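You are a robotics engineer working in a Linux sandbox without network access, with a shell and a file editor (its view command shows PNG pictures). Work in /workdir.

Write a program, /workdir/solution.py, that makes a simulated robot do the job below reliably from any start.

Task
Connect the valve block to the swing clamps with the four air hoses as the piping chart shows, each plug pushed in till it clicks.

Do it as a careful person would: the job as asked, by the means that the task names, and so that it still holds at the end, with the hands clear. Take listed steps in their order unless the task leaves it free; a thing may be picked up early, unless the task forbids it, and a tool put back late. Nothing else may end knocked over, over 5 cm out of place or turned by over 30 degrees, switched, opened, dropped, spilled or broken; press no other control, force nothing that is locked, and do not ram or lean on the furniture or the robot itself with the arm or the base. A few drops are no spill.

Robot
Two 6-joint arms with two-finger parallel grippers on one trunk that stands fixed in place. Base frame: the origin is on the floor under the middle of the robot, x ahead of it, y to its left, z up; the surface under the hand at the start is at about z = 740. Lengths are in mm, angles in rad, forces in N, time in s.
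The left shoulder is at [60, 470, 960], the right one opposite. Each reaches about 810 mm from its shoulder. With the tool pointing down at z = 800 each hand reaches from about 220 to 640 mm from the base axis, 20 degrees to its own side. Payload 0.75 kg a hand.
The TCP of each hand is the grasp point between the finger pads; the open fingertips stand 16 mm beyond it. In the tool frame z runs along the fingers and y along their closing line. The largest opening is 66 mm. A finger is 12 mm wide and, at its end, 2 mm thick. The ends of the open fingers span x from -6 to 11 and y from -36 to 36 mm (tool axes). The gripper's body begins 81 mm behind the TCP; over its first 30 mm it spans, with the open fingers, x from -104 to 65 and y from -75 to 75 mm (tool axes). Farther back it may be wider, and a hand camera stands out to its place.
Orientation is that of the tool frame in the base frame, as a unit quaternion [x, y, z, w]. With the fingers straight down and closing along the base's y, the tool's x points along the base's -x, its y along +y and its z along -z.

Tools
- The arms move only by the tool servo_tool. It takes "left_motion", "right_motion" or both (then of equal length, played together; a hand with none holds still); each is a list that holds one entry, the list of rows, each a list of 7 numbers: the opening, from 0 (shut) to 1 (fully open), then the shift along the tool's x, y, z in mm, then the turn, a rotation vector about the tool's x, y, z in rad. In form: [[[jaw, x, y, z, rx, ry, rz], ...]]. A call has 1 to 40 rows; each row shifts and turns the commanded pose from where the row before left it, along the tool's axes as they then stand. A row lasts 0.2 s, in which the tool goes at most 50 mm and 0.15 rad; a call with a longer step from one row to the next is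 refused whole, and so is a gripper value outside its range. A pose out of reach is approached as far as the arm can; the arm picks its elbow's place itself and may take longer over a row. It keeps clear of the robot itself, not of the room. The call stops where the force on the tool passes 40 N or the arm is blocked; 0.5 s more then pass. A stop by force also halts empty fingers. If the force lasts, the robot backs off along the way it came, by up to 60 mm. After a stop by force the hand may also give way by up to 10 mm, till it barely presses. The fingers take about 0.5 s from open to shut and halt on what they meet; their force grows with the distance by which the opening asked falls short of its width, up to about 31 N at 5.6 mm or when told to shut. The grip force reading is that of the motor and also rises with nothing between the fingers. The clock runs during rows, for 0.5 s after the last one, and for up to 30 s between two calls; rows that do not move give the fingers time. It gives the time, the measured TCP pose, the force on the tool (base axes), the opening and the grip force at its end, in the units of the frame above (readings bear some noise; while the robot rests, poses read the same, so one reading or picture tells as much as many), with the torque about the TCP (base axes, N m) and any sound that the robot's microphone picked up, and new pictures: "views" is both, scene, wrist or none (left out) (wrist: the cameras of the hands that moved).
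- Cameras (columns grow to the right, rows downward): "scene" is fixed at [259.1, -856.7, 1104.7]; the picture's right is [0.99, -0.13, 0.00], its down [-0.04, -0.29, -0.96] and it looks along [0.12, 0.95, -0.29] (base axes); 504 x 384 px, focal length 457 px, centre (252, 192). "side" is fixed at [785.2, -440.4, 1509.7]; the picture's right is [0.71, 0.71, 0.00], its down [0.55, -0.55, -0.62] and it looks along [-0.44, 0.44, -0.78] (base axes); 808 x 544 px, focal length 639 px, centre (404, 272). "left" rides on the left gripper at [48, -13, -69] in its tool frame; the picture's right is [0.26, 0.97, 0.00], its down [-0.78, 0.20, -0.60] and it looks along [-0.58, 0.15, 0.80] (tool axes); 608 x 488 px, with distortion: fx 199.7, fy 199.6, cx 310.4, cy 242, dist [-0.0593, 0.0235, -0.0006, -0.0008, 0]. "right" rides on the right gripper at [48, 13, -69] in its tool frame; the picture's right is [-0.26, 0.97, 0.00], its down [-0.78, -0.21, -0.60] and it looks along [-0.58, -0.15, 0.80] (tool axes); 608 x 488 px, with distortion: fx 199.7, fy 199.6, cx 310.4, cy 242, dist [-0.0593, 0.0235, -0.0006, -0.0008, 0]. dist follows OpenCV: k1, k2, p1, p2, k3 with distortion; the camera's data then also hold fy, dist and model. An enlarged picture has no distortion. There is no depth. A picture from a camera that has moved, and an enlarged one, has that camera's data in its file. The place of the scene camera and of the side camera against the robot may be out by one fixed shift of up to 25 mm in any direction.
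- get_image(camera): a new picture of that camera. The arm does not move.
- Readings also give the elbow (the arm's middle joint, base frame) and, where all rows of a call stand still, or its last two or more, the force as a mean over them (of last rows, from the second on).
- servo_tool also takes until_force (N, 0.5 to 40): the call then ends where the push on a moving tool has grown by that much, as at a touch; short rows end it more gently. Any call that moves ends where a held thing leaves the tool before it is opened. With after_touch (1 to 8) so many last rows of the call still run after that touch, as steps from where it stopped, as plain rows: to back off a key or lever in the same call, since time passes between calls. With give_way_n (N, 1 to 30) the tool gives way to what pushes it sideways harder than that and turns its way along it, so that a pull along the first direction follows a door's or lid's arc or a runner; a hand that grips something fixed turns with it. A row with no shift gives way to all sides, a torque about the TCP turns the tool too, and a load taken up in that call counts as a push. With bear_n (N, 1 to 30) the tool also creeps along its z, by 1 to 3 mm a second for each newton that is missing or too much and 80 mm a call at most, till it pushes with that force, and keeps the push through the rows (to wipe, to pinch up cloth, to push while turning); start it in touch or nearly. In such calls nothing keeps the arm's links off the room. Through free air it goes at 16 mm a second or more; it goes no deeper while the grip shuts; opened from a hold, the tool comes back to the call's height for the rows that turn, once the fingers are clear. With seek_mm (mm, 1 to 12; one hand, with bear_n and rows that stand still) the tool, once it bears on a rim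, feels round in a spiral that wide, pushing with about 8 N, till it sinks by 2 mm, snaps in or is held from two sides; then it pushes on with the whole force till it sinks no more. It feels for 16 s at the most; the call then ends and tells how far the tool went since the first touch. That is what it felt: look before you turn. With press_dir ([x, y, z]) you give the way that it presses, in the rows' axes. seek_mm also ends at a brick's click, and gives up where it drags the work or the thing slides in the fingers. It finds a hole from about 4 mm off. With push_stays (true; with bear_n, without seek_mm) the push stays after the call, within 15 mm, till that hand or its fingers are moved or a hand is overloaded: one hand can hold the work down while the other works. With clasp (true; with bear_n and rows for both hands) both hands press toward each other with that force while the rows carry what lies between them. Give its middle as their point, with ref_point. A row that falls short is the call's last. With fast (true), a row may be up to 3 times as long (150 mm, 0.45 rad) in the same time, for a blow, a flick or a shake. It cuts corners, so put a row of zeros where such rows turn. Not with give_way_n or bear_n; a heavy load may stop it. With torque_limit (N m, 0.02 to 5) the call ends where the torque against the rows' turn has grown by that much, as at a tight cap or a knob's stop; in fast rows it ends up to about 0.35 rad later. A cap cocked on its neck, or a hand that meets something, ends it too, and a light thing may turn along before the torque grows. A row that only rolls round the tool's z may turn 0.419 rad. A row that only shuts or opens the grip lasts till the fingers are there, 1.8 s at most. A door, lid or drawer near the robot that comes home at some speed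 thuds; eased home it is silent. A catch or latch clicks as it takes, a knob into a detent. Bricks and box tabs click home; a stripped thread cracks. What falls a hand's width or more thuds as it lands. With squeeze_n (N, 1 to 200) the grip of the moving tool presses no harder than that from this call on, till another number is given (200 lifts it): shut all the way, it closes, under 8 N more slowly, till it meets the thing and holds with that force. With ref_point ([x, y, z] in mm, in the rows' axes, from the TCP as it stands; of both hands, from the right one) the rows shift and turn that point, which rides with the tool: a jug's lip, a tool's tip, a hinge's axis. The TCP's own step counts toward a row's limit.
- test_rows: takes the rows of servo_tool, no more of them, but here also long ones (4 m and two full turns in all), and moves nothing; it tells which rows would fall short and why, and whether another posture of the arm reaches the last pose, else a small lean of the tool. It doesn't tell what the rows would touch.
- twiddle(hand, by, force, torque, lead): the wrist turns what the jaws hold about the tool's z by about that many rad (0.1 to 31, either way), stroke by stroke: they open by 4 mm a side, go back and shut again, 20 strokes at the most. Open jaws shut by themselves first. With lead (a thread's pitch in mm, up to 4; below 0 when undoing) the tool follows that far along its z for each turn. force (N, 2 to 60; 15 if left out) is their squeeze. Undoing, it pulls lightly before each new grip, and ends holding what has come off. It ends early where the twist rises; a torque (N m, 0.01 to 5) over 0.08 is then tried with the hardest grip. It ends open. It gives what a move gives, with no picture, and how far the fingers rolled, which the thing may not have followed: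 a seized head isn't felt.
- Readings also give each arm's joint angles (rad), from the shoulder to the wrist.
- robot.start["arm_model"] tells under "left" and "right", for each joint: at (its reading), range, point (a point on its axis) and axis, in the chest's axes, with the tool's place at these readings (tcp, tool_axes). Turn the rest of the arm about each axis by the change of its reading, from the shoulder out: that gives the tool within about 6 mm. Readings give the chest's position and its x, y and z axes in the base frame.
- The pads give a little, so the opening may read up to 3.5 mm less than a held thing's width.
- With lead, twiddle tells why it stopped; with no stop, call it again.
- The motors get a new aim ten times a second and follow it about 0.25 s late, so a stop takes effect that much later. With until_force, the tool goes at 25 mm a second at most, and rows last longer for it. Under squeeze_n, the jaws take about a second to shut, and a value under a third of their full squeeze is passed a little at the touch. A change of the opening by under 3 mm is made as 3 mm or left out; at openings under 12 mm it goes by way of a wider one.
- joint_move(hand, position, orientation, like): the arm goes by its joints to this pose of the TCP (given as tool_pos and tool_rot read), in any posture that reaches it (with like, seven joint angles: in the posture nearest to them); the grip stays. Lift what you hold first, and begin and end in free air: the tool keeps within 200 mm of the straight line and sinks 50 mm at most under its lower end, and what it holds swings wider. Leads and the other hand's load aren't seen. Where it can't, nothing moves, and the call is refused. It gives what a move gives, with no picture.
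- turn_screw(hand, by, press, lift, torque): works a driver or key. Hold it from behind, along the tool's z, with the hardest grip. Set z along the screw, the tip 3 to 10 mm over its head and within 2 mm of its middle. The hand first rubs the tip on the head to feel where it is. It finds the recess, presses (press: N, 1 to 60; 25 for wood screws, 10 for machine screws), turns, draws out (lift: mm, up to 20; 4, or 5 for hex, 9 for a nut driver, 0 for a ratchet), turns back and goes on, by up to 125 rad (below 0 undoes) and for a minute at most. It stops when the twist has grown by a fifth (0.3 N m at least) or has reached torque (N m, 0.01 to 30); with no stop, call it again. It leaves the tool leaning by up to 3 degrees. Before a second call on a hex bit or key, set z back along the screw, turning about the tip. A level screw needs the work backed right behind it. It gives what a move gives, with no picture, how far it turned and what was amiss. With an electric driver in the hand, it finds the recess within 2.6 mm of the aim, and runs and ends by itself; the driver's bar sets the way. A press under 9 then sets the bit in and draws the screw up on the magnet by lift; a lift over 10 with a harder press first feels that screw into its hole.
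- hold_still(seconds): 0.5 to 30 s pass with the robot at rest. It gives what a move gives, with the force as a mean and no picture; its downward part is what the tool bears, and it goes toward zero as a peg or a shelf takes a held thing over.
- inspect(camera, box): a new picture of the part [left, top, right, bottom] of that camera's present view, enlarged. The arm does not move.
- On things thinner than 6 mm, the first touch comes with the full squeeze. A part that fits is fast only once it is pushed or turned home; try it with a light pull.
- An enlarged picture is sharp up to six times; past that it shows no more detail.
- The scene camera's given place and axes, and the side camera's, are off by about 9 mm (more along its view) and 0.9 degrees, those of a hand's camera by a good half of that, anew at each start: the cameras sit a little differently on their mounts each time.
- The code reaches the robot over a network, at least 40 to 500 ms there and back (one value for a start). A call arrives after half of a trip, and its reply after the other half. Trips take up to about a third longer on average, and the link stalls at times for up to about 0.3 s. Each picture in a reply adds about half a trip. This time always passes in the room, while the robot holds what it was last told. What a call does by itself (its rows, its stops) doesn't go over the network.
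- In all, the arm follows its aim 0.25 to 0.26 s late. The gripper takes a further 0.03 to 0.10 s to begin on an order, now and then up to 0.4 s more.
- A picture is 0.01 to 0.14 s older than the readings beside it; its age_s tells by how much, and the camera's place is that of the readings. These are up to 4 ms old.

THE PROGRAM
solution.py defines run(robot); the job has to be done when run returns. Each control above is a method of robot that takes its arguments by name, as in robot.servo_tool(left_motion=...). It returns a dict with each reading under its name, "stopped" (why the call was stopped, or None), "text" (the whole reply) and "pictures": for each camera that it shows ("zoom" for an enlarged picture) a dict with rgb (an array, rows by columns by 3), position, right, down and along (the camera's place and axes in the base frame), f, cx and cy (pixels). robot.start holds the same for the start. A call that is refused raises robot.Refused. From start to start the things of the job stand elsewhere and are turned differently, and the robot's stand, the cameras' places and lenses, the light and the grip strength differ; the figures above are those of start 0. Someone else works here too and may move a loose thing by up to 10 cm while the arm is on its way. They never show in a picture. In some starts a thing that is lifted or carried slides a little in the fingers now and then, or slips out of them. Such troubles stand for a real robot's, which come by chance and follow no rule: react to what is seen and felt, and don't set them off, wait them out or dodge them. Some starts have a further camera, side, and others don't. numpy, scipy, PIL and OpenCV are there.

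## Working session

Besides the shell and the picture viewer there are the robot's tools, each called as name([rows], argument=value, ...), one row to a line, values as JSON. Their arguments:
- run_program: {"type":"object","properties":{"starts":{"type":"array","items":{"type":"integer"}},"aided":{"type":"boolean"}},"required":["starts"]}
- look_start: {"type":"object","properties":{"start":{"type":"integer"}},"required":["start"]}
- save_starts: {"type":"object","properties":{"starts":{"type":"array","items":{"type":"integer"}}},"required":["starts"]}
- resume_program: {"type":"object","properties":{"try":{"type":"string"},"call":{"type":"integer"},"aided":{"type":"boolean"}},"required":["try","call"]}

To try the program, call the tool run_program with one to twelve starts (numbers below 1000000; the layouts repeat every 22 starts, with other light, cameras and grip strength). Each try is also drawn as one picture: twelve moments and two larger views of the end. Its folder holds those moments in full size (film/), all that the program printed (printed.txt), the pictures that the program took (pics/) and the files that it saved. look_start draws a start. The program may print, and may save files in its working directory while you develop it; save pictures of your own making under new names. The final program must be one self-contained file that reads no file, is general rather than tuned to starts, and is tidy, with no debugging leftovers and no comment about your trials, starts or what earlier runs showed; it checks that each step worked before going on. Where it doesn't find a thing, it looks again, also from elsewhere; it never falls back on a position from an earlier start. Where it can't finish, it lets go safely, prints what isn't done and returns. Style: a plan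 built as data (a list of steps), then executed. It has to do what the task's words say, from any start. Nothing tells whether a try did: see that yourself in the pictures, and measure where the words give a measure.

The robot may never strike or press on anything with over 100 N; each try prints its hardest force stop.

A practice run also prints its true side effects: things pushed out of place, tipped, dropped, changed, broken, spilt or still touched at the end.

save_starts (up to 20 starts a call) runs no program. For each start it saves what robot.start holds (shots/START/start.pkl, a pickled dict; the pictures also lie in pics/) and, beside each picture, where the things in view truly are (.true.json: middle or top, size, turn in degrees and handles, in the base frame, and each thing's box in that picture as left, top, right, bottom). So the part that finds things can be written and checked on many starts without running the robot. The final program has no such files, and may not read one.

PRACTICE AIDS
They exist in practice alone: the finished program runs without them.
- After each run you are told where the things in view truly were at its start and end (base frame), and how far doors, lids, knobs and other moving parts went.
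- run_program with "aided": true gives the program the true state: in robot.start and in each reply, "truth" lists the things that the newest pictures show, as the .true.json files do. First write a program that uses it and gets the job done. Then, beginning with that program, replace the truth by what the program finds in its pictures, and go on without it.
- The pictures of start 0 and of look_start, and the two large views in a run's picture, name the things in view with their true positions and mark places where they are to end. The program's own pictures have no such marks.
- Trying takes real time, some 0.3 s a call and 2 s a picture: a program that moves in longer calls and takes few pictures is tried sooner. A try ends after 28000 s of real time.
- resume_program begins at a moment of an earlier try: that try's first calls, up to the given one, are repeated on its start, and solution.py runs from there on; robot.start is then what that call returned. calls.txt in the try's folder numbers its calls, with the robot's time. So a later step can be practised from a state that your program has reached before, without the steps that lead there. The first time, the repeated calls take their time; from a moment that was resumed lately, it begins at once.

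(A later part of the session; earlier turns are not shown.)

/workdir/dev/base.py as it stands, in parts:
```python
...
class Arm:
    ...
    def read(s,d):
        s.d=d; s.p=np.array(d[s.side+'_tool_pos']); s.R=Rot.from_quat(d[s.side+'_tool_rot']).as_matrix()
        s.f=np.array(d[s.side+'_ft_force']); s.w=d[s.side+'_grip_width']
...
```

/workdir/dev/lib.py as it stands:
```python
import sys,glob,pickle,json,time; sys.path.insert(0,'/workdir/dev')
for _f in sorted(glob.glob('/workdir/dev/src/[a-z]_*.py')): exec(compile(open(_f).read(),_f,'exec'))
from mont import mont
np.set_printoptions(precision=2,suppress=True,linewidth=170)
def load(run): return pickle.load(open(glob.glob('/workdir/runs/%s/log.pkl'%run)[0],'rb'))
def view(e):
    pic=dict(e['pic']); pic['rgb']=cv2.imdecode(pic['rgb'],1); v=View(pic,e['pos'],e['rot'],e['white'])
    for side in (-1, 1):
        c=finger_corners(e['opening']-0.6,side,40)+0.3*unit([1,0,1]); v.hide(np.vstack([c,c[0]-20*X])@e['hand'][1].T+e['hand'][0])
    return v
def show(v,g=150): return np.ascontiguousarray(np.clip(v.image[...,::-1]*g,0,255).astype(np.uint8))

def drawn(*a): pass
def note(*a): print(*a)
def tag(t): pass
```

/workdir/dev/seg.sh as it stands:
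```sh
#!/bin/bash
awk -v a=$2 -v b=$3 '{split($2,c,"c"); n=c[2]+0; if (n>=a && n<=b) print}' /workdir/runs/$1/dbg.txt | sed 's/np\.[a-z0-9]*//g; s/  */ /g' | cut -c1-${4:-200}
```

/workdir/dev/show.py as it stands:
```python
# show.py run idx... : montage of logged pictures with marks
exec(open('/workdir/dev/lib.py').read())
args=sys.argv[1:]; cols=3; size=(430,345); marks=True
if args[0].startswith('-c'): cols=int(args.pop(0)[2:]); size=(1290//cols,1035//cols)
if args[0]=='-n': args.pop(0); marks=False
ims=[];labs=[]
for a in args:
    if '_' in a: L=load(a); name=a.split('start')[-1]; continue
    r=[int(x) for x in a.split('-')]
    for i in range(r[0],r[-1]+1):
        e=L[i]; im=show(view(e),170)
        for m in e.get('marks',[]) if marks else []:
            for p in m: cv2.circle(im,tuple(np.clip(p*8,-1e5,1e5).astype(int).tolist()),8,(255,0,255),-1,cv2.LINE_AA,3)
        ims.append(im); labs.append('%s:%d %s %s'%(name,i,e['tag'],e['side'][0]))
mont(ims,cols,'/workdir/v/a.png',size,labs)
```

View /workdir/v/a.png

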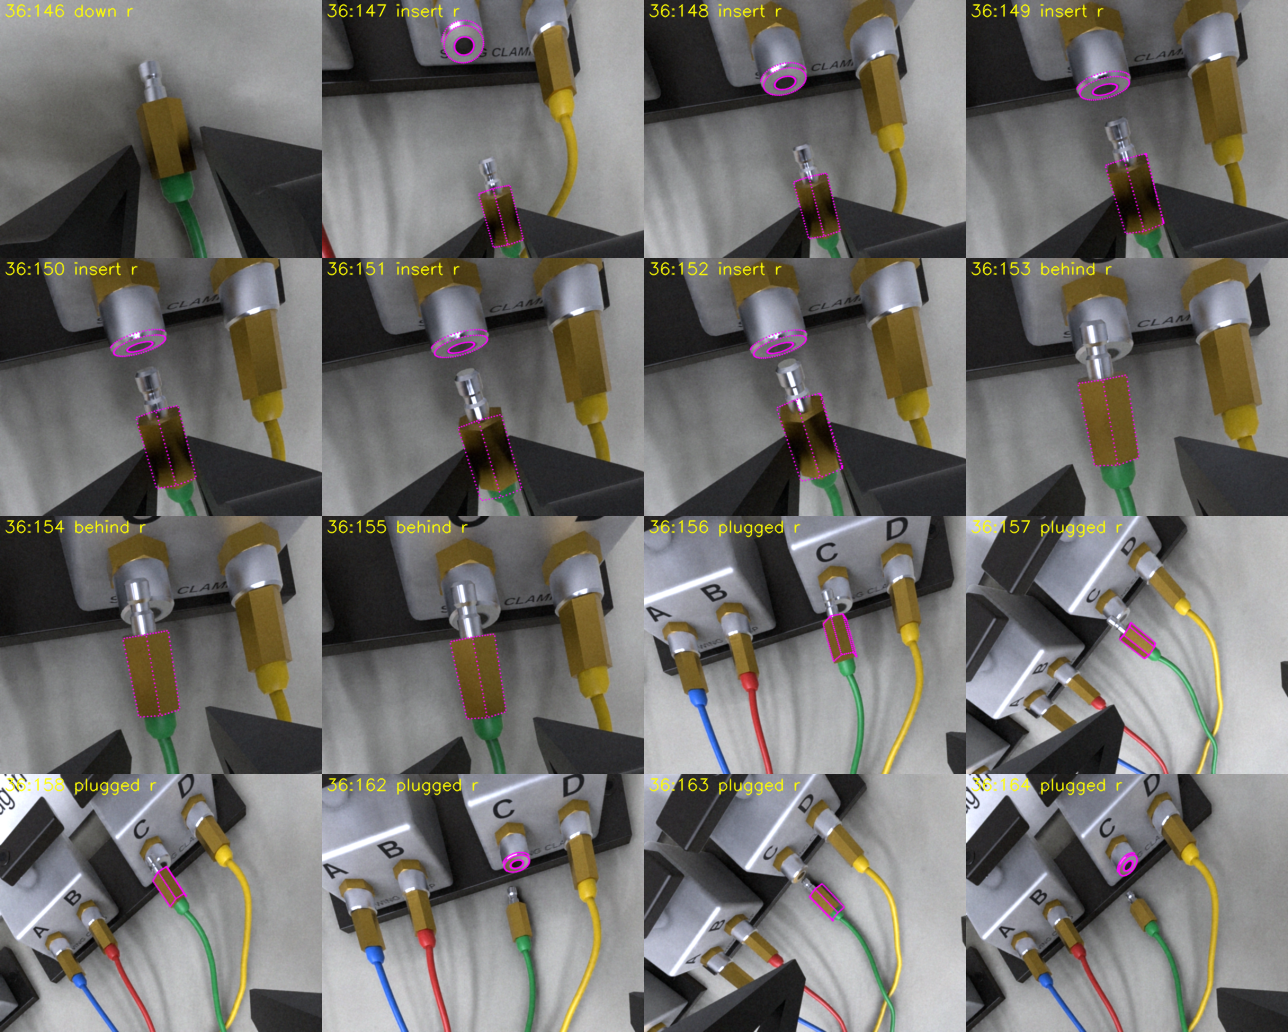

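```bash
cd /workdir; dev/seg.sh 048_start46 460 560 260 | grep -v ' steer' | head -60; python3 dev/show.py -c4 048_start46 109-128 && echo ok
```

```text
[582 c466 p109] over []
[583 c469 p110] over []
[586 c472 p111] over []
[588 c475 p112] over []
[594 c481 p113] over []
[596 c484 p114] over []
[598 c487 p115] over []
[601 c490 p116] over []
[601 c490 p116] ===== C green
[601 c490 p116] holds [(array([ 308.8, -169.1]), 0.46), (array([ 295.8, -134.1]), 0.42), (array([ 298.8, -127.1]), 0.5), (array([ 298.8, -126.1]), 0.77), (array([ 301.8, -119.1]), 0.66), (array([ 302.8, -117.1]), 0.82), (array([ 310.8, -106.1]), 0.83), (array(
[605 c494 p116] stage right 20.6 Grasp(heading=-132, pitch=20, roll=0) Find(pos=array([ 310.8, -106.1, 743. ]), heading=48, colour='green', score=0.82515186) [ 257.5 -124.9 741.5 -167. 20. 0. ]
[611 c498 p117] hose 70.0 [ 310.8 -106.1 743. ] [(array([ 306.8, -111.1]), 0.9), (array([ 311.8, -104.1]), 0.9), (array([316.8, -97.1]), 0.9), (array([ 302.8, -119.1]), 0.85)]
[612 c500 p118] hose 28.0 [ 311.8 -104.1 743. ] [(array([ 307.8, -111.1]), 0.91), (array([ 313.8, -102.1]), 0.89), (array([ 303.8, -118.1]), 0.87), (array([319.8, -95.1]), 0.8)]
[615 c501 p118] down [-0.2 0.4 8.8 0.1 0.1 0. ]
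[618 c504 p119] width 3.8 [-0.1 0.2 8.7 0.1 -0. 0.1]
[621 c505 p119] !! None pop
[621 c506 p120] dragged 3.8
[632 c513 p121] over [('C', array([ 462.8, -240.6]), -4, 0.51)]
[634 c516 p122] over [('C', array([ 464.8, -235.9]), 8, 0.91)]
[634 c516 p122] holds [(array([ 464.8, -235.9]), 0.91), (array([ 437.8, -241.9]), 0.72), (array([ 437.8, -242.6]), 0.83), (array([ 429.8, -243.9]), 0.66), (array([ 428.8, -245.6]), 0.75), (array([ 420.8, -246.6]), 0.74), (array([ 419.8, -245.9]), 0.68), (array
[634 c518 p122] stage right 12.0 Grasp(heading=-17, pitch=20, roll=0) Find(pos=array([ 437.8, -242.6, 743. ]), heading=18, colour='green', score=0.8284459) [ 394.4 -143.4 741.5 -52. 20. 0. ]
[641 c522 p123] hose 70.0 [ 437.8 -242.6 743. ] [(array([ 423.8, -242.6]), 0.73), (array([ 431.8, -241.6]), 0.61)]
[643 c524 p124] hose 28.0 [ 431.8 -241.6 743. ] [(array([ 415.8, -242.6]), 0.95), (array([ 433.8, -239.6]), 0.94), (array([ 425.8, -241.6]), 0.89), (array([ 441.8, -237.6]), 0.71)]
[647 c526 p124] down [ 4.5 2.2 6.8 -0.1 0.9 0.5]
[650 c529 p125] width 3.5 [ 2.9 0.7 6.8 -0. 0.3 0.1]
[653 c530 p125] !! afresh False [ 32.6 -37.5 3.9 -4.4 2.5 -0.3]
[653 c530 p125] SETBACK connect a clamp port the right arm was stopped on its way
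[658 c533 p125] !! afresh False [-28.4 27.2 -8. 3.5 -1.3 0.2]
[664 c538 p126] over [('C', array([ 388.8, -181.9]), -20, 0.67)]
[664 c538 p126] ===== C green
[664 c540 p126] transfer right 0.2 Grasp(heading=-20, pitch=30, roll=0) Find(pos=array([ 388.8, -181.9, 747. ]), heading=-20, colour='green', score=0.6662623) [ 478.8 -310.7 780.4 -0.2 30. -10. ]
[669 c544 p127] pick 70.0 [ 388.8 -181.9 747. ] -20 near [] fit [ 390.2 -182.8 748.3] -26 share 0.43 err [ 0.7 0.2 -1.1 -0.3 0.2 0.1]
[669 c544 p127] SETBACK connect a clamp port the green plug is no longer where it was
[676 c550 p128] over [('C', array([ 388.8, -180.9]), -20, 0.69)]
[676 c550 p128] ===== C green
[676 c550 p128] holds []
[676 c550 p128] SETBACK connect a clamp port the green hose can't be reached
[680 c555 p129] plugged {'A': [2.0], 'B': [-0.25], 'C': [inf], 'D': [0.5]}
[683 c558 p130] plugged {'A': [2.0, 3.0], 'B': [-0.25, 1.5], 'C': [inf, inf], 'D': [0.5, 1.25]}
ok
```

View /workdir/v/a.png

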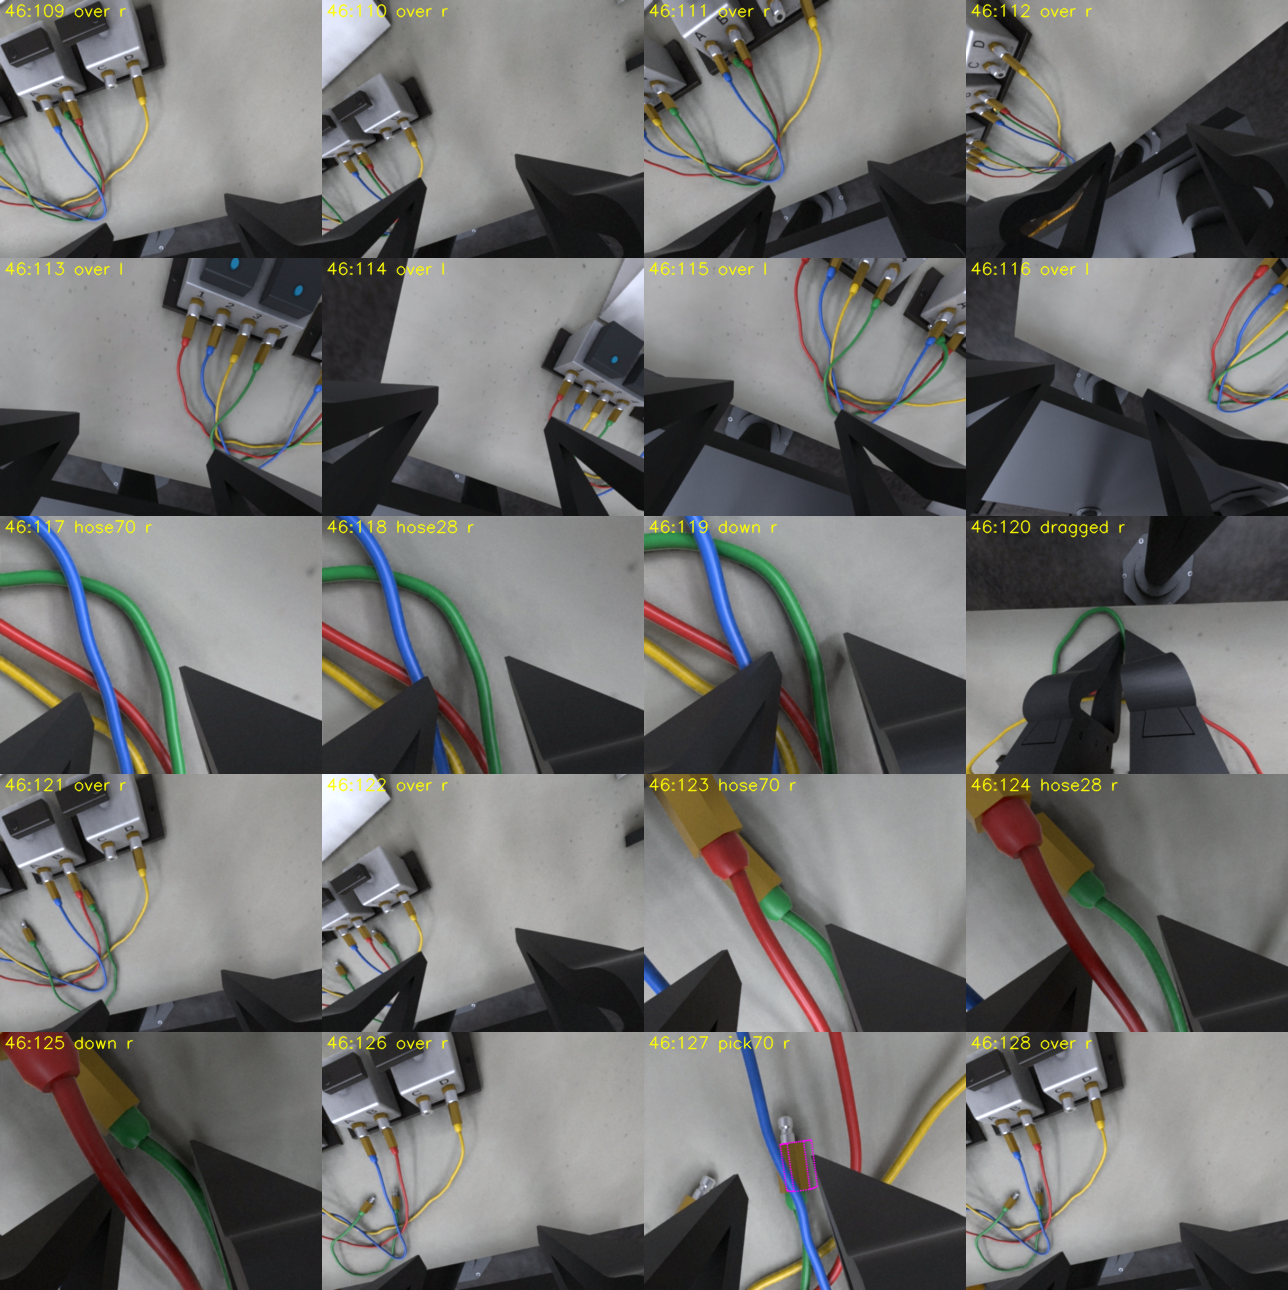

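```bash
cd /workdir; grep -E ' over | =====' runs/048_start46/dbg.txt | sed 's/np\.[a-z0-9]*//g; s/array//g; s/  */ /g' | cut -c1-220 | head -40; python3 dev/show.py -c3 048_start46 14 73 82 83 97 99 && echo ok
```

```text
[53 c55 p14] over [('C', ([ 432.8, -460.2]), -76, 0.98), ('A', ([ 346.8, -482.2]), -80, 0.97), ('B', ([ 364.8, -308.2]), -92, 0.96), ('D', ([ 472.8, -268.2]), -88, 0.95)]
[58 c60 p15] over [('1', ([402.8, 176.7]), 84, 1.0), ('3', ([468.8, 218.7]), 92, 0.98), ('2', ([268.8, -1.3]), 100, 0.9), ('4', ([314.8, 8.7]), 104, 0.88)]
[58 c60 p15] ===== 2 blue
[88 c83 p21] over [('2', ([304.8, 118.7]), 96, 0.94)]
[145 c125 p31] over [('1', ([402.8, 176.8]), 84, 1.0), ('3', ([468.8, 218.8]), 96, 0.99), ('4', ([314.8, 8.8]), 104, 0.93)]
[145 c125 p31] ===== 3 yellow
[211 c170 p41] over [('1', ([402.8, 175.9]), 84, 0.98), ('4', ([316.8, 7.9]), 96, 0.91)]
[211 c170 p41] ===== 4 green
[251 c194 p47] over [('4', ([348.8, 55.1]), 56, 0.88)]
[277 c217 p53] over [('4', ([386.8, 95.7]), 40, 0.89)]
[336 c262 p63] over [('1', ([402.8, 177.8]), 88, 0.98)]
[336 c262 p63] ===== 1 red
[397 c307 p73] over [('D', ([ 480.8, -299.5]), -28, 0.95), ('B', ([ 364.8, -327.5]), -92, 0.92), ('C', ([ 394.8, -355.5]), -64, 0.92), ('A', ([ 336.8, -385.5]), -72, 0.89)]
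[397 c307 p73] ===== A blue
[448 c349 p83] over [('D', ([ 480.8, -298. ]), -28, 0.98), ('C', ([ 394.8, -356. ]), -64, 0.97), ('B', ([ 364.8, -328. ]), -88, 0.91)]
[448 c349 p83] ===== B red
[494 c386 p91] ===== started B
[525 c413 p96] over [('D', ([ 482.8, -320.8]), -36, 1.0)]
[527 c416 p97] over [('D', ([ 482.8, -320.8]), -36, 1.0)]
[529 c419 p98] over [('D', ([ 482.8, -320.8]), -36, 1.0)]
[531 c422 p99] over [('D', ([ 482.8, -320.8]), -36, 1.0)]
[531 c422 p99] ===== D yellow
[582 c466 p109] over []
[583 c469 p110] over []
[586 c472 p111] over []
[588 c475 p112] over []
[594 c481 p113] over []
[596 c484 p114] over []
[598 c487 p115] over []
[601 c490 p116] over []
[601 c490 p116] ===== C green
[632 c513 p121] over [('C', ([ 462.8, -240.6]), -4, 0.51)]
[634 c516 p122] over [('C', ([ 464.8, -235.9]), 8, 0.91)]
[664 c538 p126] over [('C', ([ 388.8, -181.9]), -20, 0.67)]
[664 c538 p126] ===== C green
[676 c550 p128] over [('C', ([ 388.8, -180.9]), -20, 0.69)]
[676 c550 p128] ===== C green
[700 c575 p135] over [('4', ([ 402.8, -122.4]), -56, 0.73)]
[700 c575 p135] ===== 4 green
[753 c615 p144] ===== started A
ok
```

View /workdir/v/a.png

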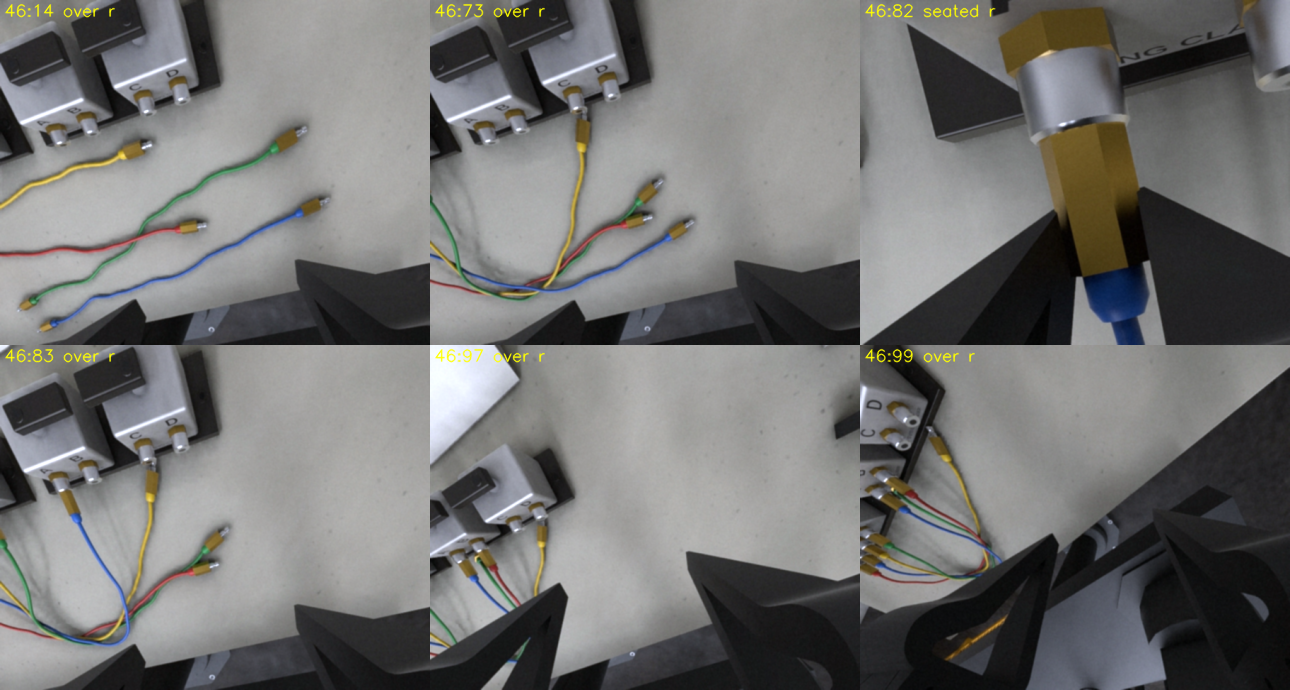

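```bash
cd /workdir; dev/seg.sh 048_start37 350 440 240 | grep -v ' steer' | head -60; python3 dev/show.py -c4 048_start37 85-104 && echo ok
```

```text
[439 c355 p86] over [('D', array([ 386.3, -286.4]), -56, 0.87), ('C', array([ 368.3, -294.4]), -68, 0.8)]
[439 c355 p86] ===== C green
[439 c355 p86] hemmed
[439 c355 p86] holds [(array([ 321.3, -153.4]), 0.61), (array([ 319.3, -145.4]), 0.68), (array([ 316.3, -137.4]), 0.62), (array([ 312.3, -129.4]), 0.6)]
[439 c357 p86] stage right 16.7 Grasp(heading=-78, pitch=20, roll=0) Find(pos=array([ 321.3, -153.4, 743. ]), heading=102, colour='green', score=0.6058356) [ 287.8 -190.3 741.5 -78. 20. 0. ]
[446 c361 p87] hose 70.0 [ 321.3 -153.4 743. ] [(array([ 318.3, -138.4]), 0.89), (array([ 320.3, -146.4]), 0.83), (array([ 322.3, -154.4]), 0.69)]
[447 c363 p88] hose 28.0 [ 322.3 -154.4 743. ] [(array([ 319.3, -139.4]), 0.84), (array([ 321.3, -147.4]), 0.8), (array([ 323.3, -155.4]), 0.62)]
[451 c365 p88] down [ 2.2 -1.5 4.5 -0.4 0.5 -0.1]
[455 c368 p89] width 3.7 [ 1.3 -0.4 4.4 -0.4 0.1 -0.2]
[457 c370 p90] dragged 3.7
[466 c377 p91] over [('C', array([ 360.3, -318.8]), -60, 0.79)]
[466 c377 p91] hemmed
[466 c377 p91] holds [(array([ 309.3, -170.8]), 0.48), (array([ 307.3, -162.8]), 0.41), (array([ 302.3, -145.8]), 0.56), (array([ 300.3, -136.8]), 0.61)]
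[466 c379 p91] stage right 18.4 Grasp(heading=-84, pitch=20, roll=0) Find(pos=array([ 309.3, -170.8, 743. ]), heading=96, colour='green', score=0.4765889) [ 284. -207.6 741.5 -84. 20. 0. ]
[473 c383 p92] hose 70.0 [ 309.3 -170.8 743. ] [(array([ 307.3, -159.8]), 0.83), (array([ 309.3, -167.8]), 0.71)]
[475 c385 p93] hose 28.0 [ 309.3 -167.8 743. ] [(array([ 305.3, -151.8]), 0.86), (array([ 307.3, -159.8]), 0.8), (array([ 309.3, -167.8]), 0.73)]
[478 c386 p93] down [ 0.5 -0.3 8.3 -0.3 0.1 -0.1]
[481 c389 p94] width 3.3 [ 0.3 0.3 7.8 -0.2 -0.1 0. ]
[482 c390 p94] !! stopped in row 3 (right hand): the held thing left the tool; the commanded pose is now the measured one None
[482 c390 p94] SETBACK connect a clamp port the right arm was stopped on its way
[491 c397 p95] over [('C', array([ 360.3, -319.4]), -60, 0.75), ('D', array([ 368.3, -301.4]), -56, 0.72)]
[491 c397 p95] ===== C green
[491 c399 p95] transfer right 0.0 Grasp(heading=-60, pitch=30, roll=0) Find(pos=array([ 360.3, -319.4, 747. ]), heading=-60, colour='green', score=0.7458772) [ 433.2 -211.3 780.3 -0.4 30. 0. ]
[497 c403 p96] pick 70.0 [ 359.8 -314.9 747. ] -64 near [0.79] fit [ 360.7 -313.8 746.3] -61 share 0.83 err [ 1.1 -2.9 1.4 -0.1 -0.3 0.6]
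[499 c405 p97] pick 28.0 [ 360.7 -313.8 746.3] -61 near [0.79] fit [ 361. -313.5 746.7] -61 share 0.91 err [-1. -1.1 -0.8 0.4 0.3 -0.7]
[501 c407 p98] pick 10.0 [ 361. -313.5 746.7] -61 near [0.91] fit [ 361.1 -313.4 746.6] -61 share 0.89 err [ 1.9 1.6 4.1 -0.2 0.1 0.4]
[503 c408 p98] down [ 4. 2.2 13.5 -0. 0.5 1.1]
[506 c411 p99] !! stopped in row 4 (right hand): the force on the tool passed its limit at 40 N (the readings are from after the stop); the commanded pose is now the measured one None
[506 c411 p99] spread [ 5.9 2.1 14. -0.2 0.8 1.7]
[508 c413 p99] width 0.0 [ 0.1 -1.4 15. -0.2 -0.3 0.2]
[510 c414 p99] SETBACK connect a clamp port the fingers did not close on the plug alone
[517 c420 p100] over [('C', array([ 358.3, -320.2]), -68, 0.98), ('D', array([ 378.3, -300.2]), -52, 0.95)]
[517 c420 p100] ===== C green
[517 c420 p100] holds [(array([ 344.3, -291.2]), 0.81), (array([ 340.3, -283.2]), 0.77), (array([ 337.3, -275.2]), 0.57), (array([ 304.3, -136.2]), 0.56)]
[517 c422 p100] stage right 5.3 Grasp(heading=-240, pitch=20, roll=0) Find(pos=array([ 344.3, -291.2, 743. ]), heading=120, colour='green', score=0.81024224) [ 322.8 -333.7 741.5 -240. 20. 0. ]
[528 c426 p101] hose 70.0 [ 344.3 -291.2 743. ] [(array([ 347.3, -291.2]), 0.89), (array([ 342.3, -281.2]), 0.86), (array([ 351.3, -298.2]), 0.81)]
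[530 c428 p102] hose 28.0 [ 347.3 -291.2 743. ] [(array([ 347.3, -291.2]), 0.91), (array([ 342.3, -282.2]), 0.87), (array([ 351.3, -298.2]), 0.79)]
[534 c430 p102] down [-0.5 -0.1 3.7 0.4 0.4 0. ]
[534 c432 p103] !! stopped in row 1 (right hand): the force on the tool passed its limit at 40 N (the readings are from after the stop); the commanded pose is now the measured one None
[534 c432 p103] width 9.7 [-1.5 -0.6 4.1 0.7 0.6 0.2]
[536 c433 p103] SETBACK connect a clamp port the fingers did not close on the hose alone
[548 c439 p104] over [('D', array([ 378.3, -298.6]), -52, 0.93)]
[548 c439 p104] ===== D yellow
ok
```

View /workdir/v/a.png

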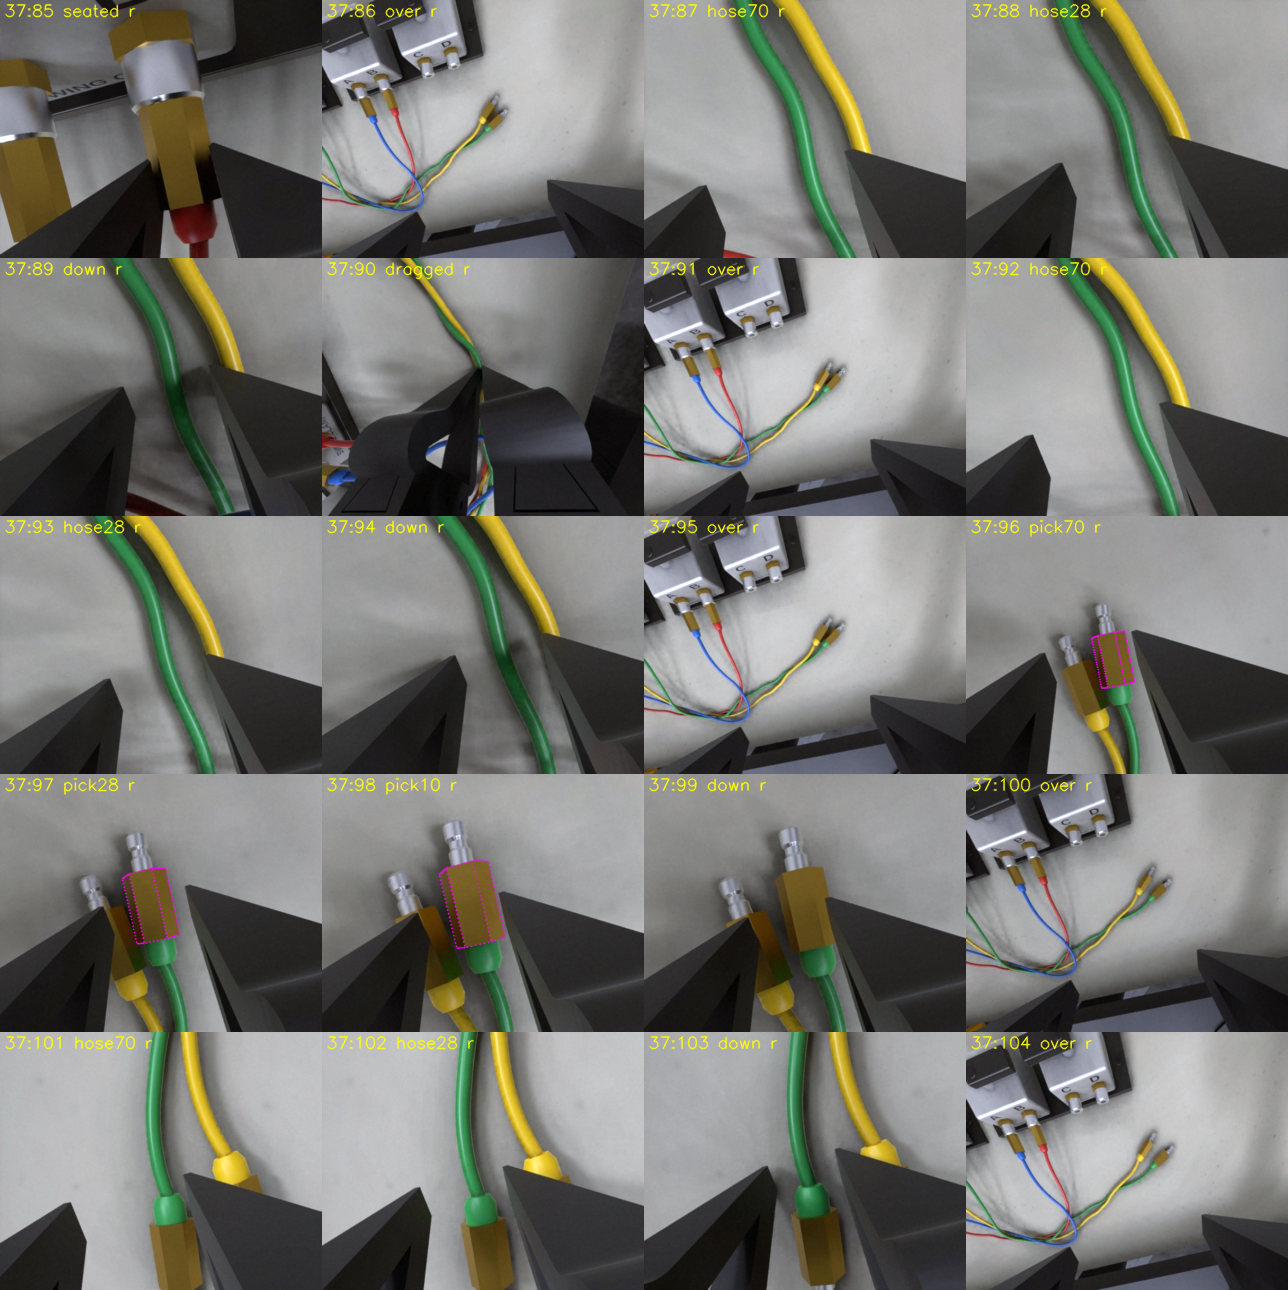

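```bash
cd /workdir; dev/seg.sh 048_start39 104 200 240 | grep -v ' steer' | head -50; python3 dev/show.py -c4 048_start39 26-34 44-48 && echo ok
```

```text
[131 c106 p26] over [('1', array([472.9, 65.2]), 84, 0.98), ('4', array([376.9, 153.2]), 84, 0.95), ('2', array([262.9, 125.2]), 92, 0.93)]
[131 c106 p26] ===== 1 red
[131 c106 p26] holds [(array([472.9, 65.2]), 0.98), (array([467.9, 38.2]), 0.95), (array([465.9, 30.2]), 0.96), (array([464.9, 22.2]), 0.94), (array([463.9, 13.2]), 0.97), (array([463.9, -27.8]), 0.91), (array([461.9, -35.8]), 0.95), (array
[131 c108 p26] stage left 14.5 Grasp(heading=72, pitch=0, roll=-14) Find(pos=array([467.9, 38.2, 743. ]), heading=72, colour='red', score=0.94916266) [401.7 124.3 741.5 37. 0. -14. ]
[139 c112 p27] hose 70.0 [467.9 38.2 743. ] [(array([468.9, 27.2]), 0.95), (array([470.9, 35.2]), 0.73)]
[141 c114 p28] hose 28.0 [468.9 27.2 743. ] [(array([469.9, 27.2]), 0.96), (array([466.9, 12.2]), 0.95), (array([471.9, 35.2]), 0.67), (array([465.9, 20.2]), 0.51)]
[144 c115 p28] down [ 1. 1.5 9.7 0.3 -0.2 -0.2]
[147 c118 p29] width 0.0 [0.6 1.5 9.3 0. 0.1 0.2]
[149 c119 p29] SETBACK connect a valve port the fingers did not close on the hose alone
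[158 c125 p30] over [('1', array([474.9, 64.6]), 84, 0.98), ('4', array([376.9, 152.6]), 84, 0.94), ('2', array([262.9, 124.6]), 92, 0.83)]
[158 c125 p30] ===== 1 red
[158 c125 p30] holds [(array([474.9, 64.6]), 0.98), (array([469.9, 32.6]), 0.96), (array([468.9, 24.6]), 0.94), (array([467.9, 13.6]), 0.99), (array([465.9, -32.4]), 0.92), (array([463.9, -40.4]), 0.92), (array([462.9, -48.4]), 0.9), (array
[158 c127 p30] stage left 17.4 Grasp(heading=78, pitch=0, roll=-14) Find(pos=array([469.9, 32.6, 743. ]), heading=78, colour='red', score=0.95842963) [399.1 119.5 741.5 43. 0. -14. ]
[166 c131 p31] hose 70.0 [469.9 32.6 743. ] [(array([471.9, 21.6]), 0.96), (array([473.9, 29.6]), 0.92)]
[168 c133 p32] hose 28.0 [473.9 29.6 743. ] [(array([472.9, 24.6]), 0.95), (array([470.9, 13.6]), 0.95), (array([474.9, 32.6]), 0.85)]
[171 c134 p32] down [-0. 1.5 12.4 0.2 0.2 -0.2]
[174 c137 p33] width 0.0 [ 0.1 2.3 9.9 -0.1 0.3 0.3]
[176 c138 p33] SETBACK connect a valve port the fingers did not close on the hose alone
[184 c144 p34] over [('4', array([376.9, 153.7]), 84, 0.94), ('1', array([458.9, 67.7]), 88, 0.93), ('2', array([262.9, 125.7]), 92, 0.91)]
[184 c144 p34] ===== 4 green
[184 c146 p34] transfer left 4.1 Grasp(heading=84, pitch=35, roll=0) Find(pos=array([376.9, 153.7, 747. ]), heading=84, colour='green', score=0.9425261) [478.7 -40.4 778.8 -0.6 35. -10. ]
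[191 c150 p35] pick 70.0 [378.4 147.2 747. ] 84 near [1.0] fit [378.6 146.5 744.9] 85 share 0.81 err [-2.9 5.7 -1.2 0.2 0.4 0.3]
[193 c152 p36] pick 28.0 [378.6 146.5 744.9] 85 near [1.0] fit [379.2 147. 744.8] 85 share 0.72 err [-0.8 0.6 4.4 -0. -0.4 -0.1]
[195 c154 p37] pick 10.0 [379.2 147. 744.8] 85 near [0.99] fit [379.2 146.8 745. ] 85 share 0.85 err [ 2.4 -0.5 0. -0.1 0.1 -0.3]
[198 c156 p37] down [-0.3 1.2 2.3 0.2 0.2 -0. ]
[200 c158 p38] width 14.5 [ 1.6 0.6 2.1 -0.1 0.1 -0.4]
[206 c161 p39] held [13.4 0.4 5.5] pitch 34.4 yaw 0.2 share 0.84 w 14.3 [-44.4 3.1 0.1]
[206 c161 p39] bore [493.8 -42. 781.2] [ 2.1 -2.3 -1. ] share 0.90
[208 c163 p40] held [13.4 0.5 5.7] pitch 34.6 yaw 0.2 share 0.88 w 14.3 [-23.6 -0. -0.6]
[208 c163 p40] bore [493.3 -42.4 781.5] [-0.5 -0.3 0.4] share 0.90
[210 c165 p41] held [13.3 0.4 5.6] pitch 34.8 yaw 0.1 share 0.88 w 14.3 [-8.1 -1.5 -0.2]
[210 c165 p41] bore [492. -42.1 782.4] [-1.3 0.2 0.9] share 0.88
[212 c167 p42] held [13.4 0.4 5.6] pitch 34.5 yaw -0.1 share 0.86 w 14.3 [-6.5 0.8 -4.1]
[212 c167 p42] bore [491.8 -42.2 782.4] [-0.2 -0.1 0.1] share 0.82
[223 c171 p42] in 5 [ 5.2 -0. -0.4]
[225 c173 p42] push (18, 0, -1, 0, 0)
[227 c174 p42] !! None snap
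[227 c174 p42] push (20, 0, -1, 0, 0)
[239 c178 p42] pull 0.1
[239 c179 p43] DONE 4
[250 c186 p44] over [('1', array([458.9, 68.5]), 84, 0.98), ('2', array([262.9, 126.5]), 92, 0.83)]
[250 c186 p44] ===== 1 red
[250 c188 p44] transfer left 11.7 Grasp(heading=84, pitch=20, roll=-20) Find(pos=array([458.9, 68.5, 747. ]), heading=84, colour='red', score=0.9822887) [479.9 80.4 778.7 -0.6 20. 0. ]
[257 c192 p45] pick 70.0 [461.4 61. 747. ] 88 near [1.0] fit [462.3 61.2 746.8] 86 share 0.59 err [-1.7 5.7 0.5 0.2 -0.3 -0.3]
[259 c194 p46] pick 28.0 [462.3 61.2 746.8] 86 near [1.0] fit [463.4 61.5 743.9] 86 share 0.78 err [-1.6 0.1 -1.2 -0.1 0.3 0. ]
[260 c196 p47] pick 10.0 [463.4 61.5 743.9] 86 near [0.99] fit [463.2 61.7 744.4] 86 share 0.78 err [ 0.2 -0.9 1.1 0.3 -0.1 -0.1]
[264 c198 p47] down [-1.9 -1.2 6. -0.4 0.1 0.1]
ok
```

View /workdir/v/a.png

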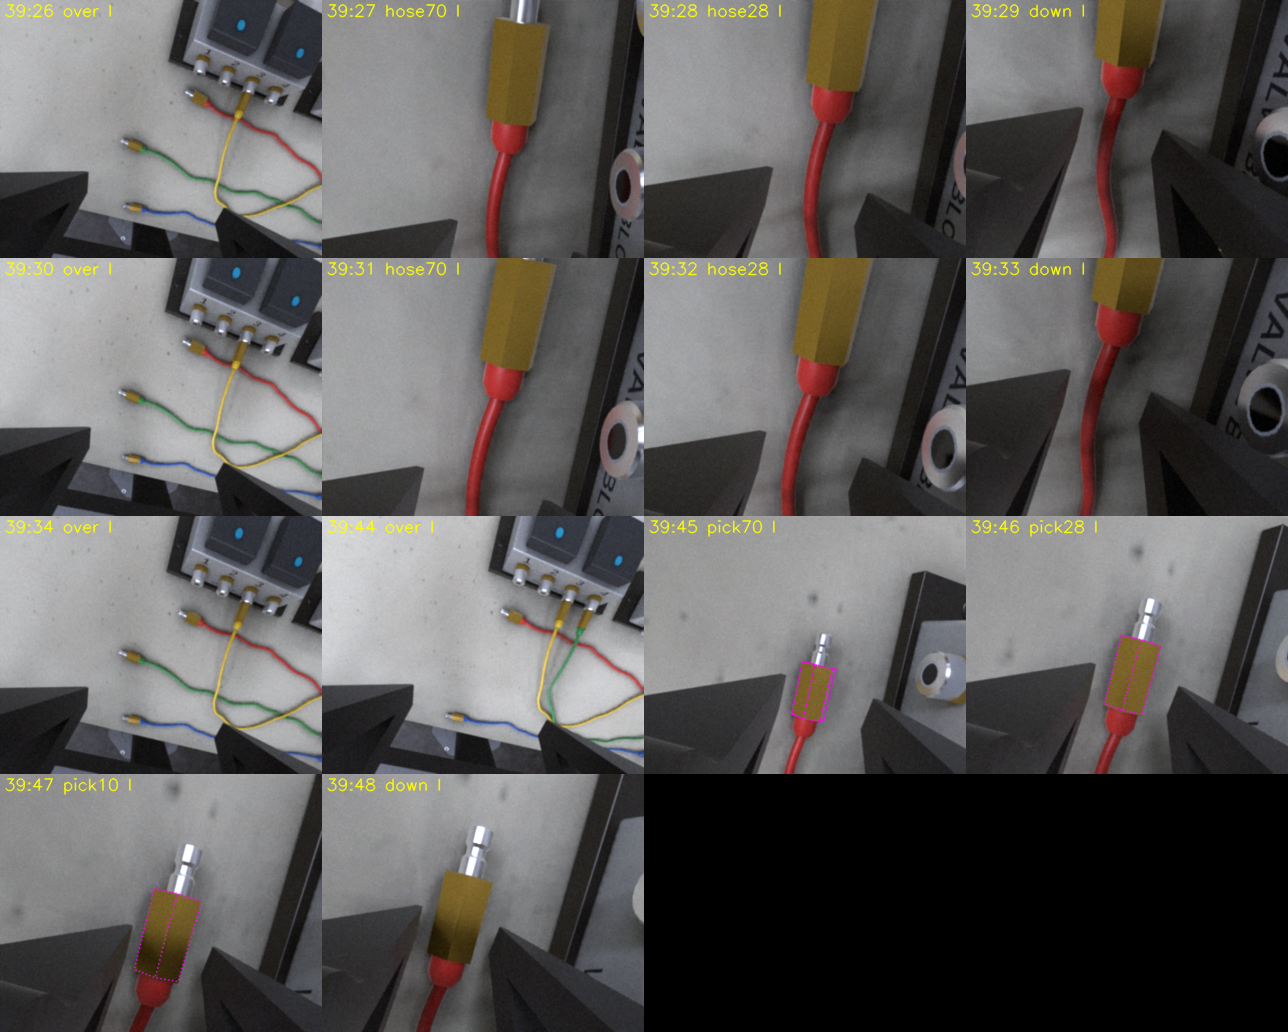

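```bash
cd /workdir; python3 - <<'E'
import re,glob,numpy as np
rows=[]
for f in sorted(glob.glob('runs/0[34]*/dbg.txt')):
    L=open(f).read().splitlines()
    for i,l in enumerate(L):
        m=re.search(r'in 5 \[(.*?)\]',l)
        if m:
            t=np.array(m.group(1).split(),float)
            nxt=L[i+1] if i+1<len(L) else ''
            m2=re.search(r'\) \[(.*?)\] \d+ (True|False)',nxt)
            t2=np.array(m2.group(1).split(),float) if m2 else t
            if t[0]>3 and t2[0]>6.5: rows.append((f[5:16],l.split(']')[0],*t,*t2))
a=np.array([r[2:] for r in rows]); print(len(a))
lat=np.hypot(a[:,4],a[:,5]); print(np.percentile(lat,[50,90,99,100]))
for k in np.argsort(-lat)[:10]: print(rows[k])
E
grep -h -B0 -A0 -E "\] (stage|down|spread|width)" runs/04[3-8]*/dbg.txt | sed 's/np\.[a-z0-9]*//g; s/  */ /g' | awk '/stage/{s=$0; n=3} /down/{d=$0} /width/{ if (s!="" && (s ~ /743\. \]/)) {match(s,/Grasp\([^)]*\)/); print substr(s,RSTART,RLENGTH), d, $0}; s=""}' | cut -c1-220
```

```text
Grasp(heading=-216, pitch=20, roll=0) [553 c468 p108] down [-1.6 0.1 4. -0.1 0.6 0.1] [556 c471 p109] width 9.9 [ 5.1 2.9 5.5 0.2 -0.5 -1.1]
Grasp(heading=-258, pitch=40, roll=0) [279 c232 p55] down [ 0.1 0. 8.5 0.6 0.9 -0.2] [282 c235 p56] width 3.5 [ 0. 0.5 8.8 0.1 0.1 -0. ]
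Grasp(heading=-24, pitch=20, roll=0) [595 c412 p96] down [ 0.8 0.9 4.9 0. 0.3 -0.1] [598 c415 p97] width 3.7 [-0.4 0.2 5.4 0. -0.4 0.1]
Grasp(heading=137, pitch=40, roll=0) [212 c165 p38] down [-0.3 -1.3 4.1 0.1 -0. 0.1] [215 c168 p39] width 3.5 [ 1.2 0.1 4. 0.1 -0.4 0.1]
Grasp(heading=-137, pitch=40, roll=0) [386 c286 p65] down [ 1. 1.6 4.2 -0. -0. -0.1] [389 c289 p66] width 3.3 [ 0.3 1.7 5. 0.2 -0.3 -0.3]
Grasp(heading=6, pitch=20, roll=0) [631 c479 p61] down [ 0.1 -2.8 3.8 0.1 -0.1 -0.4] [633 c481 p62] width 0.0 [ 0.4 1.1 3.5 0.6 -0.1 0.2]
Grasp(heading=6, pitch=20, roll=0) [684 c523 p72] down [ 1.4 -1.2 3.8 -0.1 0.5 -0.2] [685 c525 p73] width 7.8 [1.1 0.2 3.7 0.2 0.3 0.1]
Grasp(heading=6, pitch=40, roll=0) [798 c620 p96] down [1.6 1.4 5.3 0.2 0.4 0.3] [802 c623 p97] width 0.0 [-2.6 1.4 5.4 -0.3 -0.2 0.4]
Grasp(heading=6, pitch=40, roll=0) [938 c740 p125] down [ 1.2 1. 7.7 -0.1 0.2 0.4] [942 c743 p126] width 0.0 [-0.2 -0.7 6.9 -0.2 -0.2 0.2]
Grasp(heading=6, pitch=20, roll=0) [989 c783 p136] down [ 1. -0.2 3.7 0.1 0.5 -0.1] [991 c785 p137] width 0.0 [1. 2. 3.3 0.3 0.4 0.3]
Grasp(heading=6, pitch=20, roll=0) [1150 c919 p169] down [ 1.1 -1.9 3.3 -0.3 0.1 0.1] [1152 c921 p170] width 3.7 [ 1.5 -0.1 3.2 -0.1 0.3 0.3]
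Grasp(heading=-174, pitch=0, roll=0) [1208 c965 p180] down [-0.3 1.3 2. 0. -0.1 -0.3] [1210 c967 p181] width 1.1 [ 1.6 -3.5 1.7 -0.2 0.2 0.4]
Grasp(heading=-174, pitch=0, roll=0) [1265 c1009 p191] down [ 0.9 0. 2.1 -0.2 -0.2 -0.2] [1267 c1011 p192] width 0.0 [ 2.4 -3. 1.8 -0.4 -0. 0.2]
Grasp(heading=-174, pitch=0, roll=0) [1322 c1053 p202] down [-0.1 -1.1 1.9 -0.1 0.1 0.1] [1324 c1055 p203] width 0.0 [ 0.5 -1.8 1.9 -0. 0.2 0.3]
Grasp(heading=-192, pitch=0, roll=0) [1380 c1097 p213] down [-0.8 0.2 1.9 0.1 0.2 -0.1] [1381 c1099 p214] width 1.9 [-0.5 -2.3 1.6 0.1 0.3 0.5]
Grasp(heading=-204, pitch=20, roll=0) [1441 c1143 p225] down [-0.8 0.4 4.2 0.2 0.5 -0. ] [1445 c1146 p226] width 3.0 [ 0.4 0.4 4.7 0.2 0.3 -0.2]
Grasp(heading=-90, pitch=20, roll=0) [1687 c1342 p270] down [ 2.2 -1.1 7.4 -0.1 0.2 -0.1] [1691 c1345 p271] width 0.0 [ 0.8 -1.6 8.6 -0.1 0.2 -0.2]
Grasp(heading=-102, pitch=20, roll=0) [1740 c1386 p281] down [ 1. 0.9 8.4 -0.3 -0.1 0.1] [1744 c1389 p282] width 0.0 [ 0.5 1. 8.2 0.1 -0.3 0.3]
Grasp(heading=-78, pitch=20, roll=0) [451 c365 p88] down [ 2.2 -1.5 4.5 -0.4 0.5 -0.1] [455 c368 p89] width 3.7 [ 1.3 -0.4 4.4 -0.4 0.1 -0.2]
Grasp(heading=-84, pitch=20, roll=0) [478 c386 p93] down [ 0.5 -0.3 8.3 -0.3 0.1 -0.1] [481 c389 p94] width 3.3 [ 0.3 0.3 7.8 -0.2 -0.1 0. ]
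Grasp(heading=-240, pitch=20, roll=0) [534 c430 p102] down [-0.5 -0.1 3.7 0.4 0.4 0. ] [534 c432 p103] width 9.7 [-1.5 -0.6 4.1 0.7 0.6 0.2]
Grasp(heading=-96, pitch=40, roll=0) [70 c70 p18] down [ 0.3 -0.1 8.3 -0.5 0.9 0. ] [73 c73 p19] width 3.1 [ 1.7 1.3 8.8 -0.2 -0.2 0.4]
Grasp(heading=72, pitch=0, roll=-14) [144 c115 p28] down [ 1. 1.5 9.7 0.3 -0.2 -0.2] [147 c118 p29] width 0.0 [0.6 1.5 9.3 0. 0.1 0.2]
Grasp(heading=78, pitch=0, roll=-14) [171 c134 p32] down [-0. 1.5 12.4 0.2 0.2 -0.2] [174 c137 p33] width 0.0 [ 0.1 2.3 9.9 -0.1 0.3 0.3]
Grasp(heading=-132, pitch=20, roll=0) [615 c501 p118] down [-0.2 0.4 8.8 0.1 0.1 0. ] [618 c504 p119] width 3.8 [-0.1 0.2 8.7 0.1 -0. 0.1]
Grasp(heading=-17, pitch=20, roll=0) [647 c526 p124] down [ 4.5 2.2 6.8 -0.1 0.9 0.5] [650 c529 p125] width 3.5 [ 2.9 0.7 6.8 -0. 0.3 0.1]
Grasp(heading=-210, pitch=20, roll=0) [843 c705 p165] down [ 1.6 0.6 8.8 0. 0.2 -0.4] [846 c708 p166] width 3.8 [-1.2 0.4 9.3 0.6 0.3 0.1]
Grasp(heading=143, pitch=40, roll=0) [83 c80 p19] down [ 0.2 -0.4 5.4 0.3 -0.1 0.2] [86 c83 p20] width 3.4 [ 1.9 1.5 5.5 0.1 0. -0.3]
Grasp(heading=-126, pitch=40, roll=0) [353 c278 p65] down [ 0.6 -0.1 4.9 0.1 0.1 0.1] [356 c281 p66] width 3.7 [-0.2 0.2 5. -0. -0.1 0.1]Traceback (most recent call last):
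  File "<stdin>", line 11, in <module>
ValueError: could not convert string to float: '0,'
```

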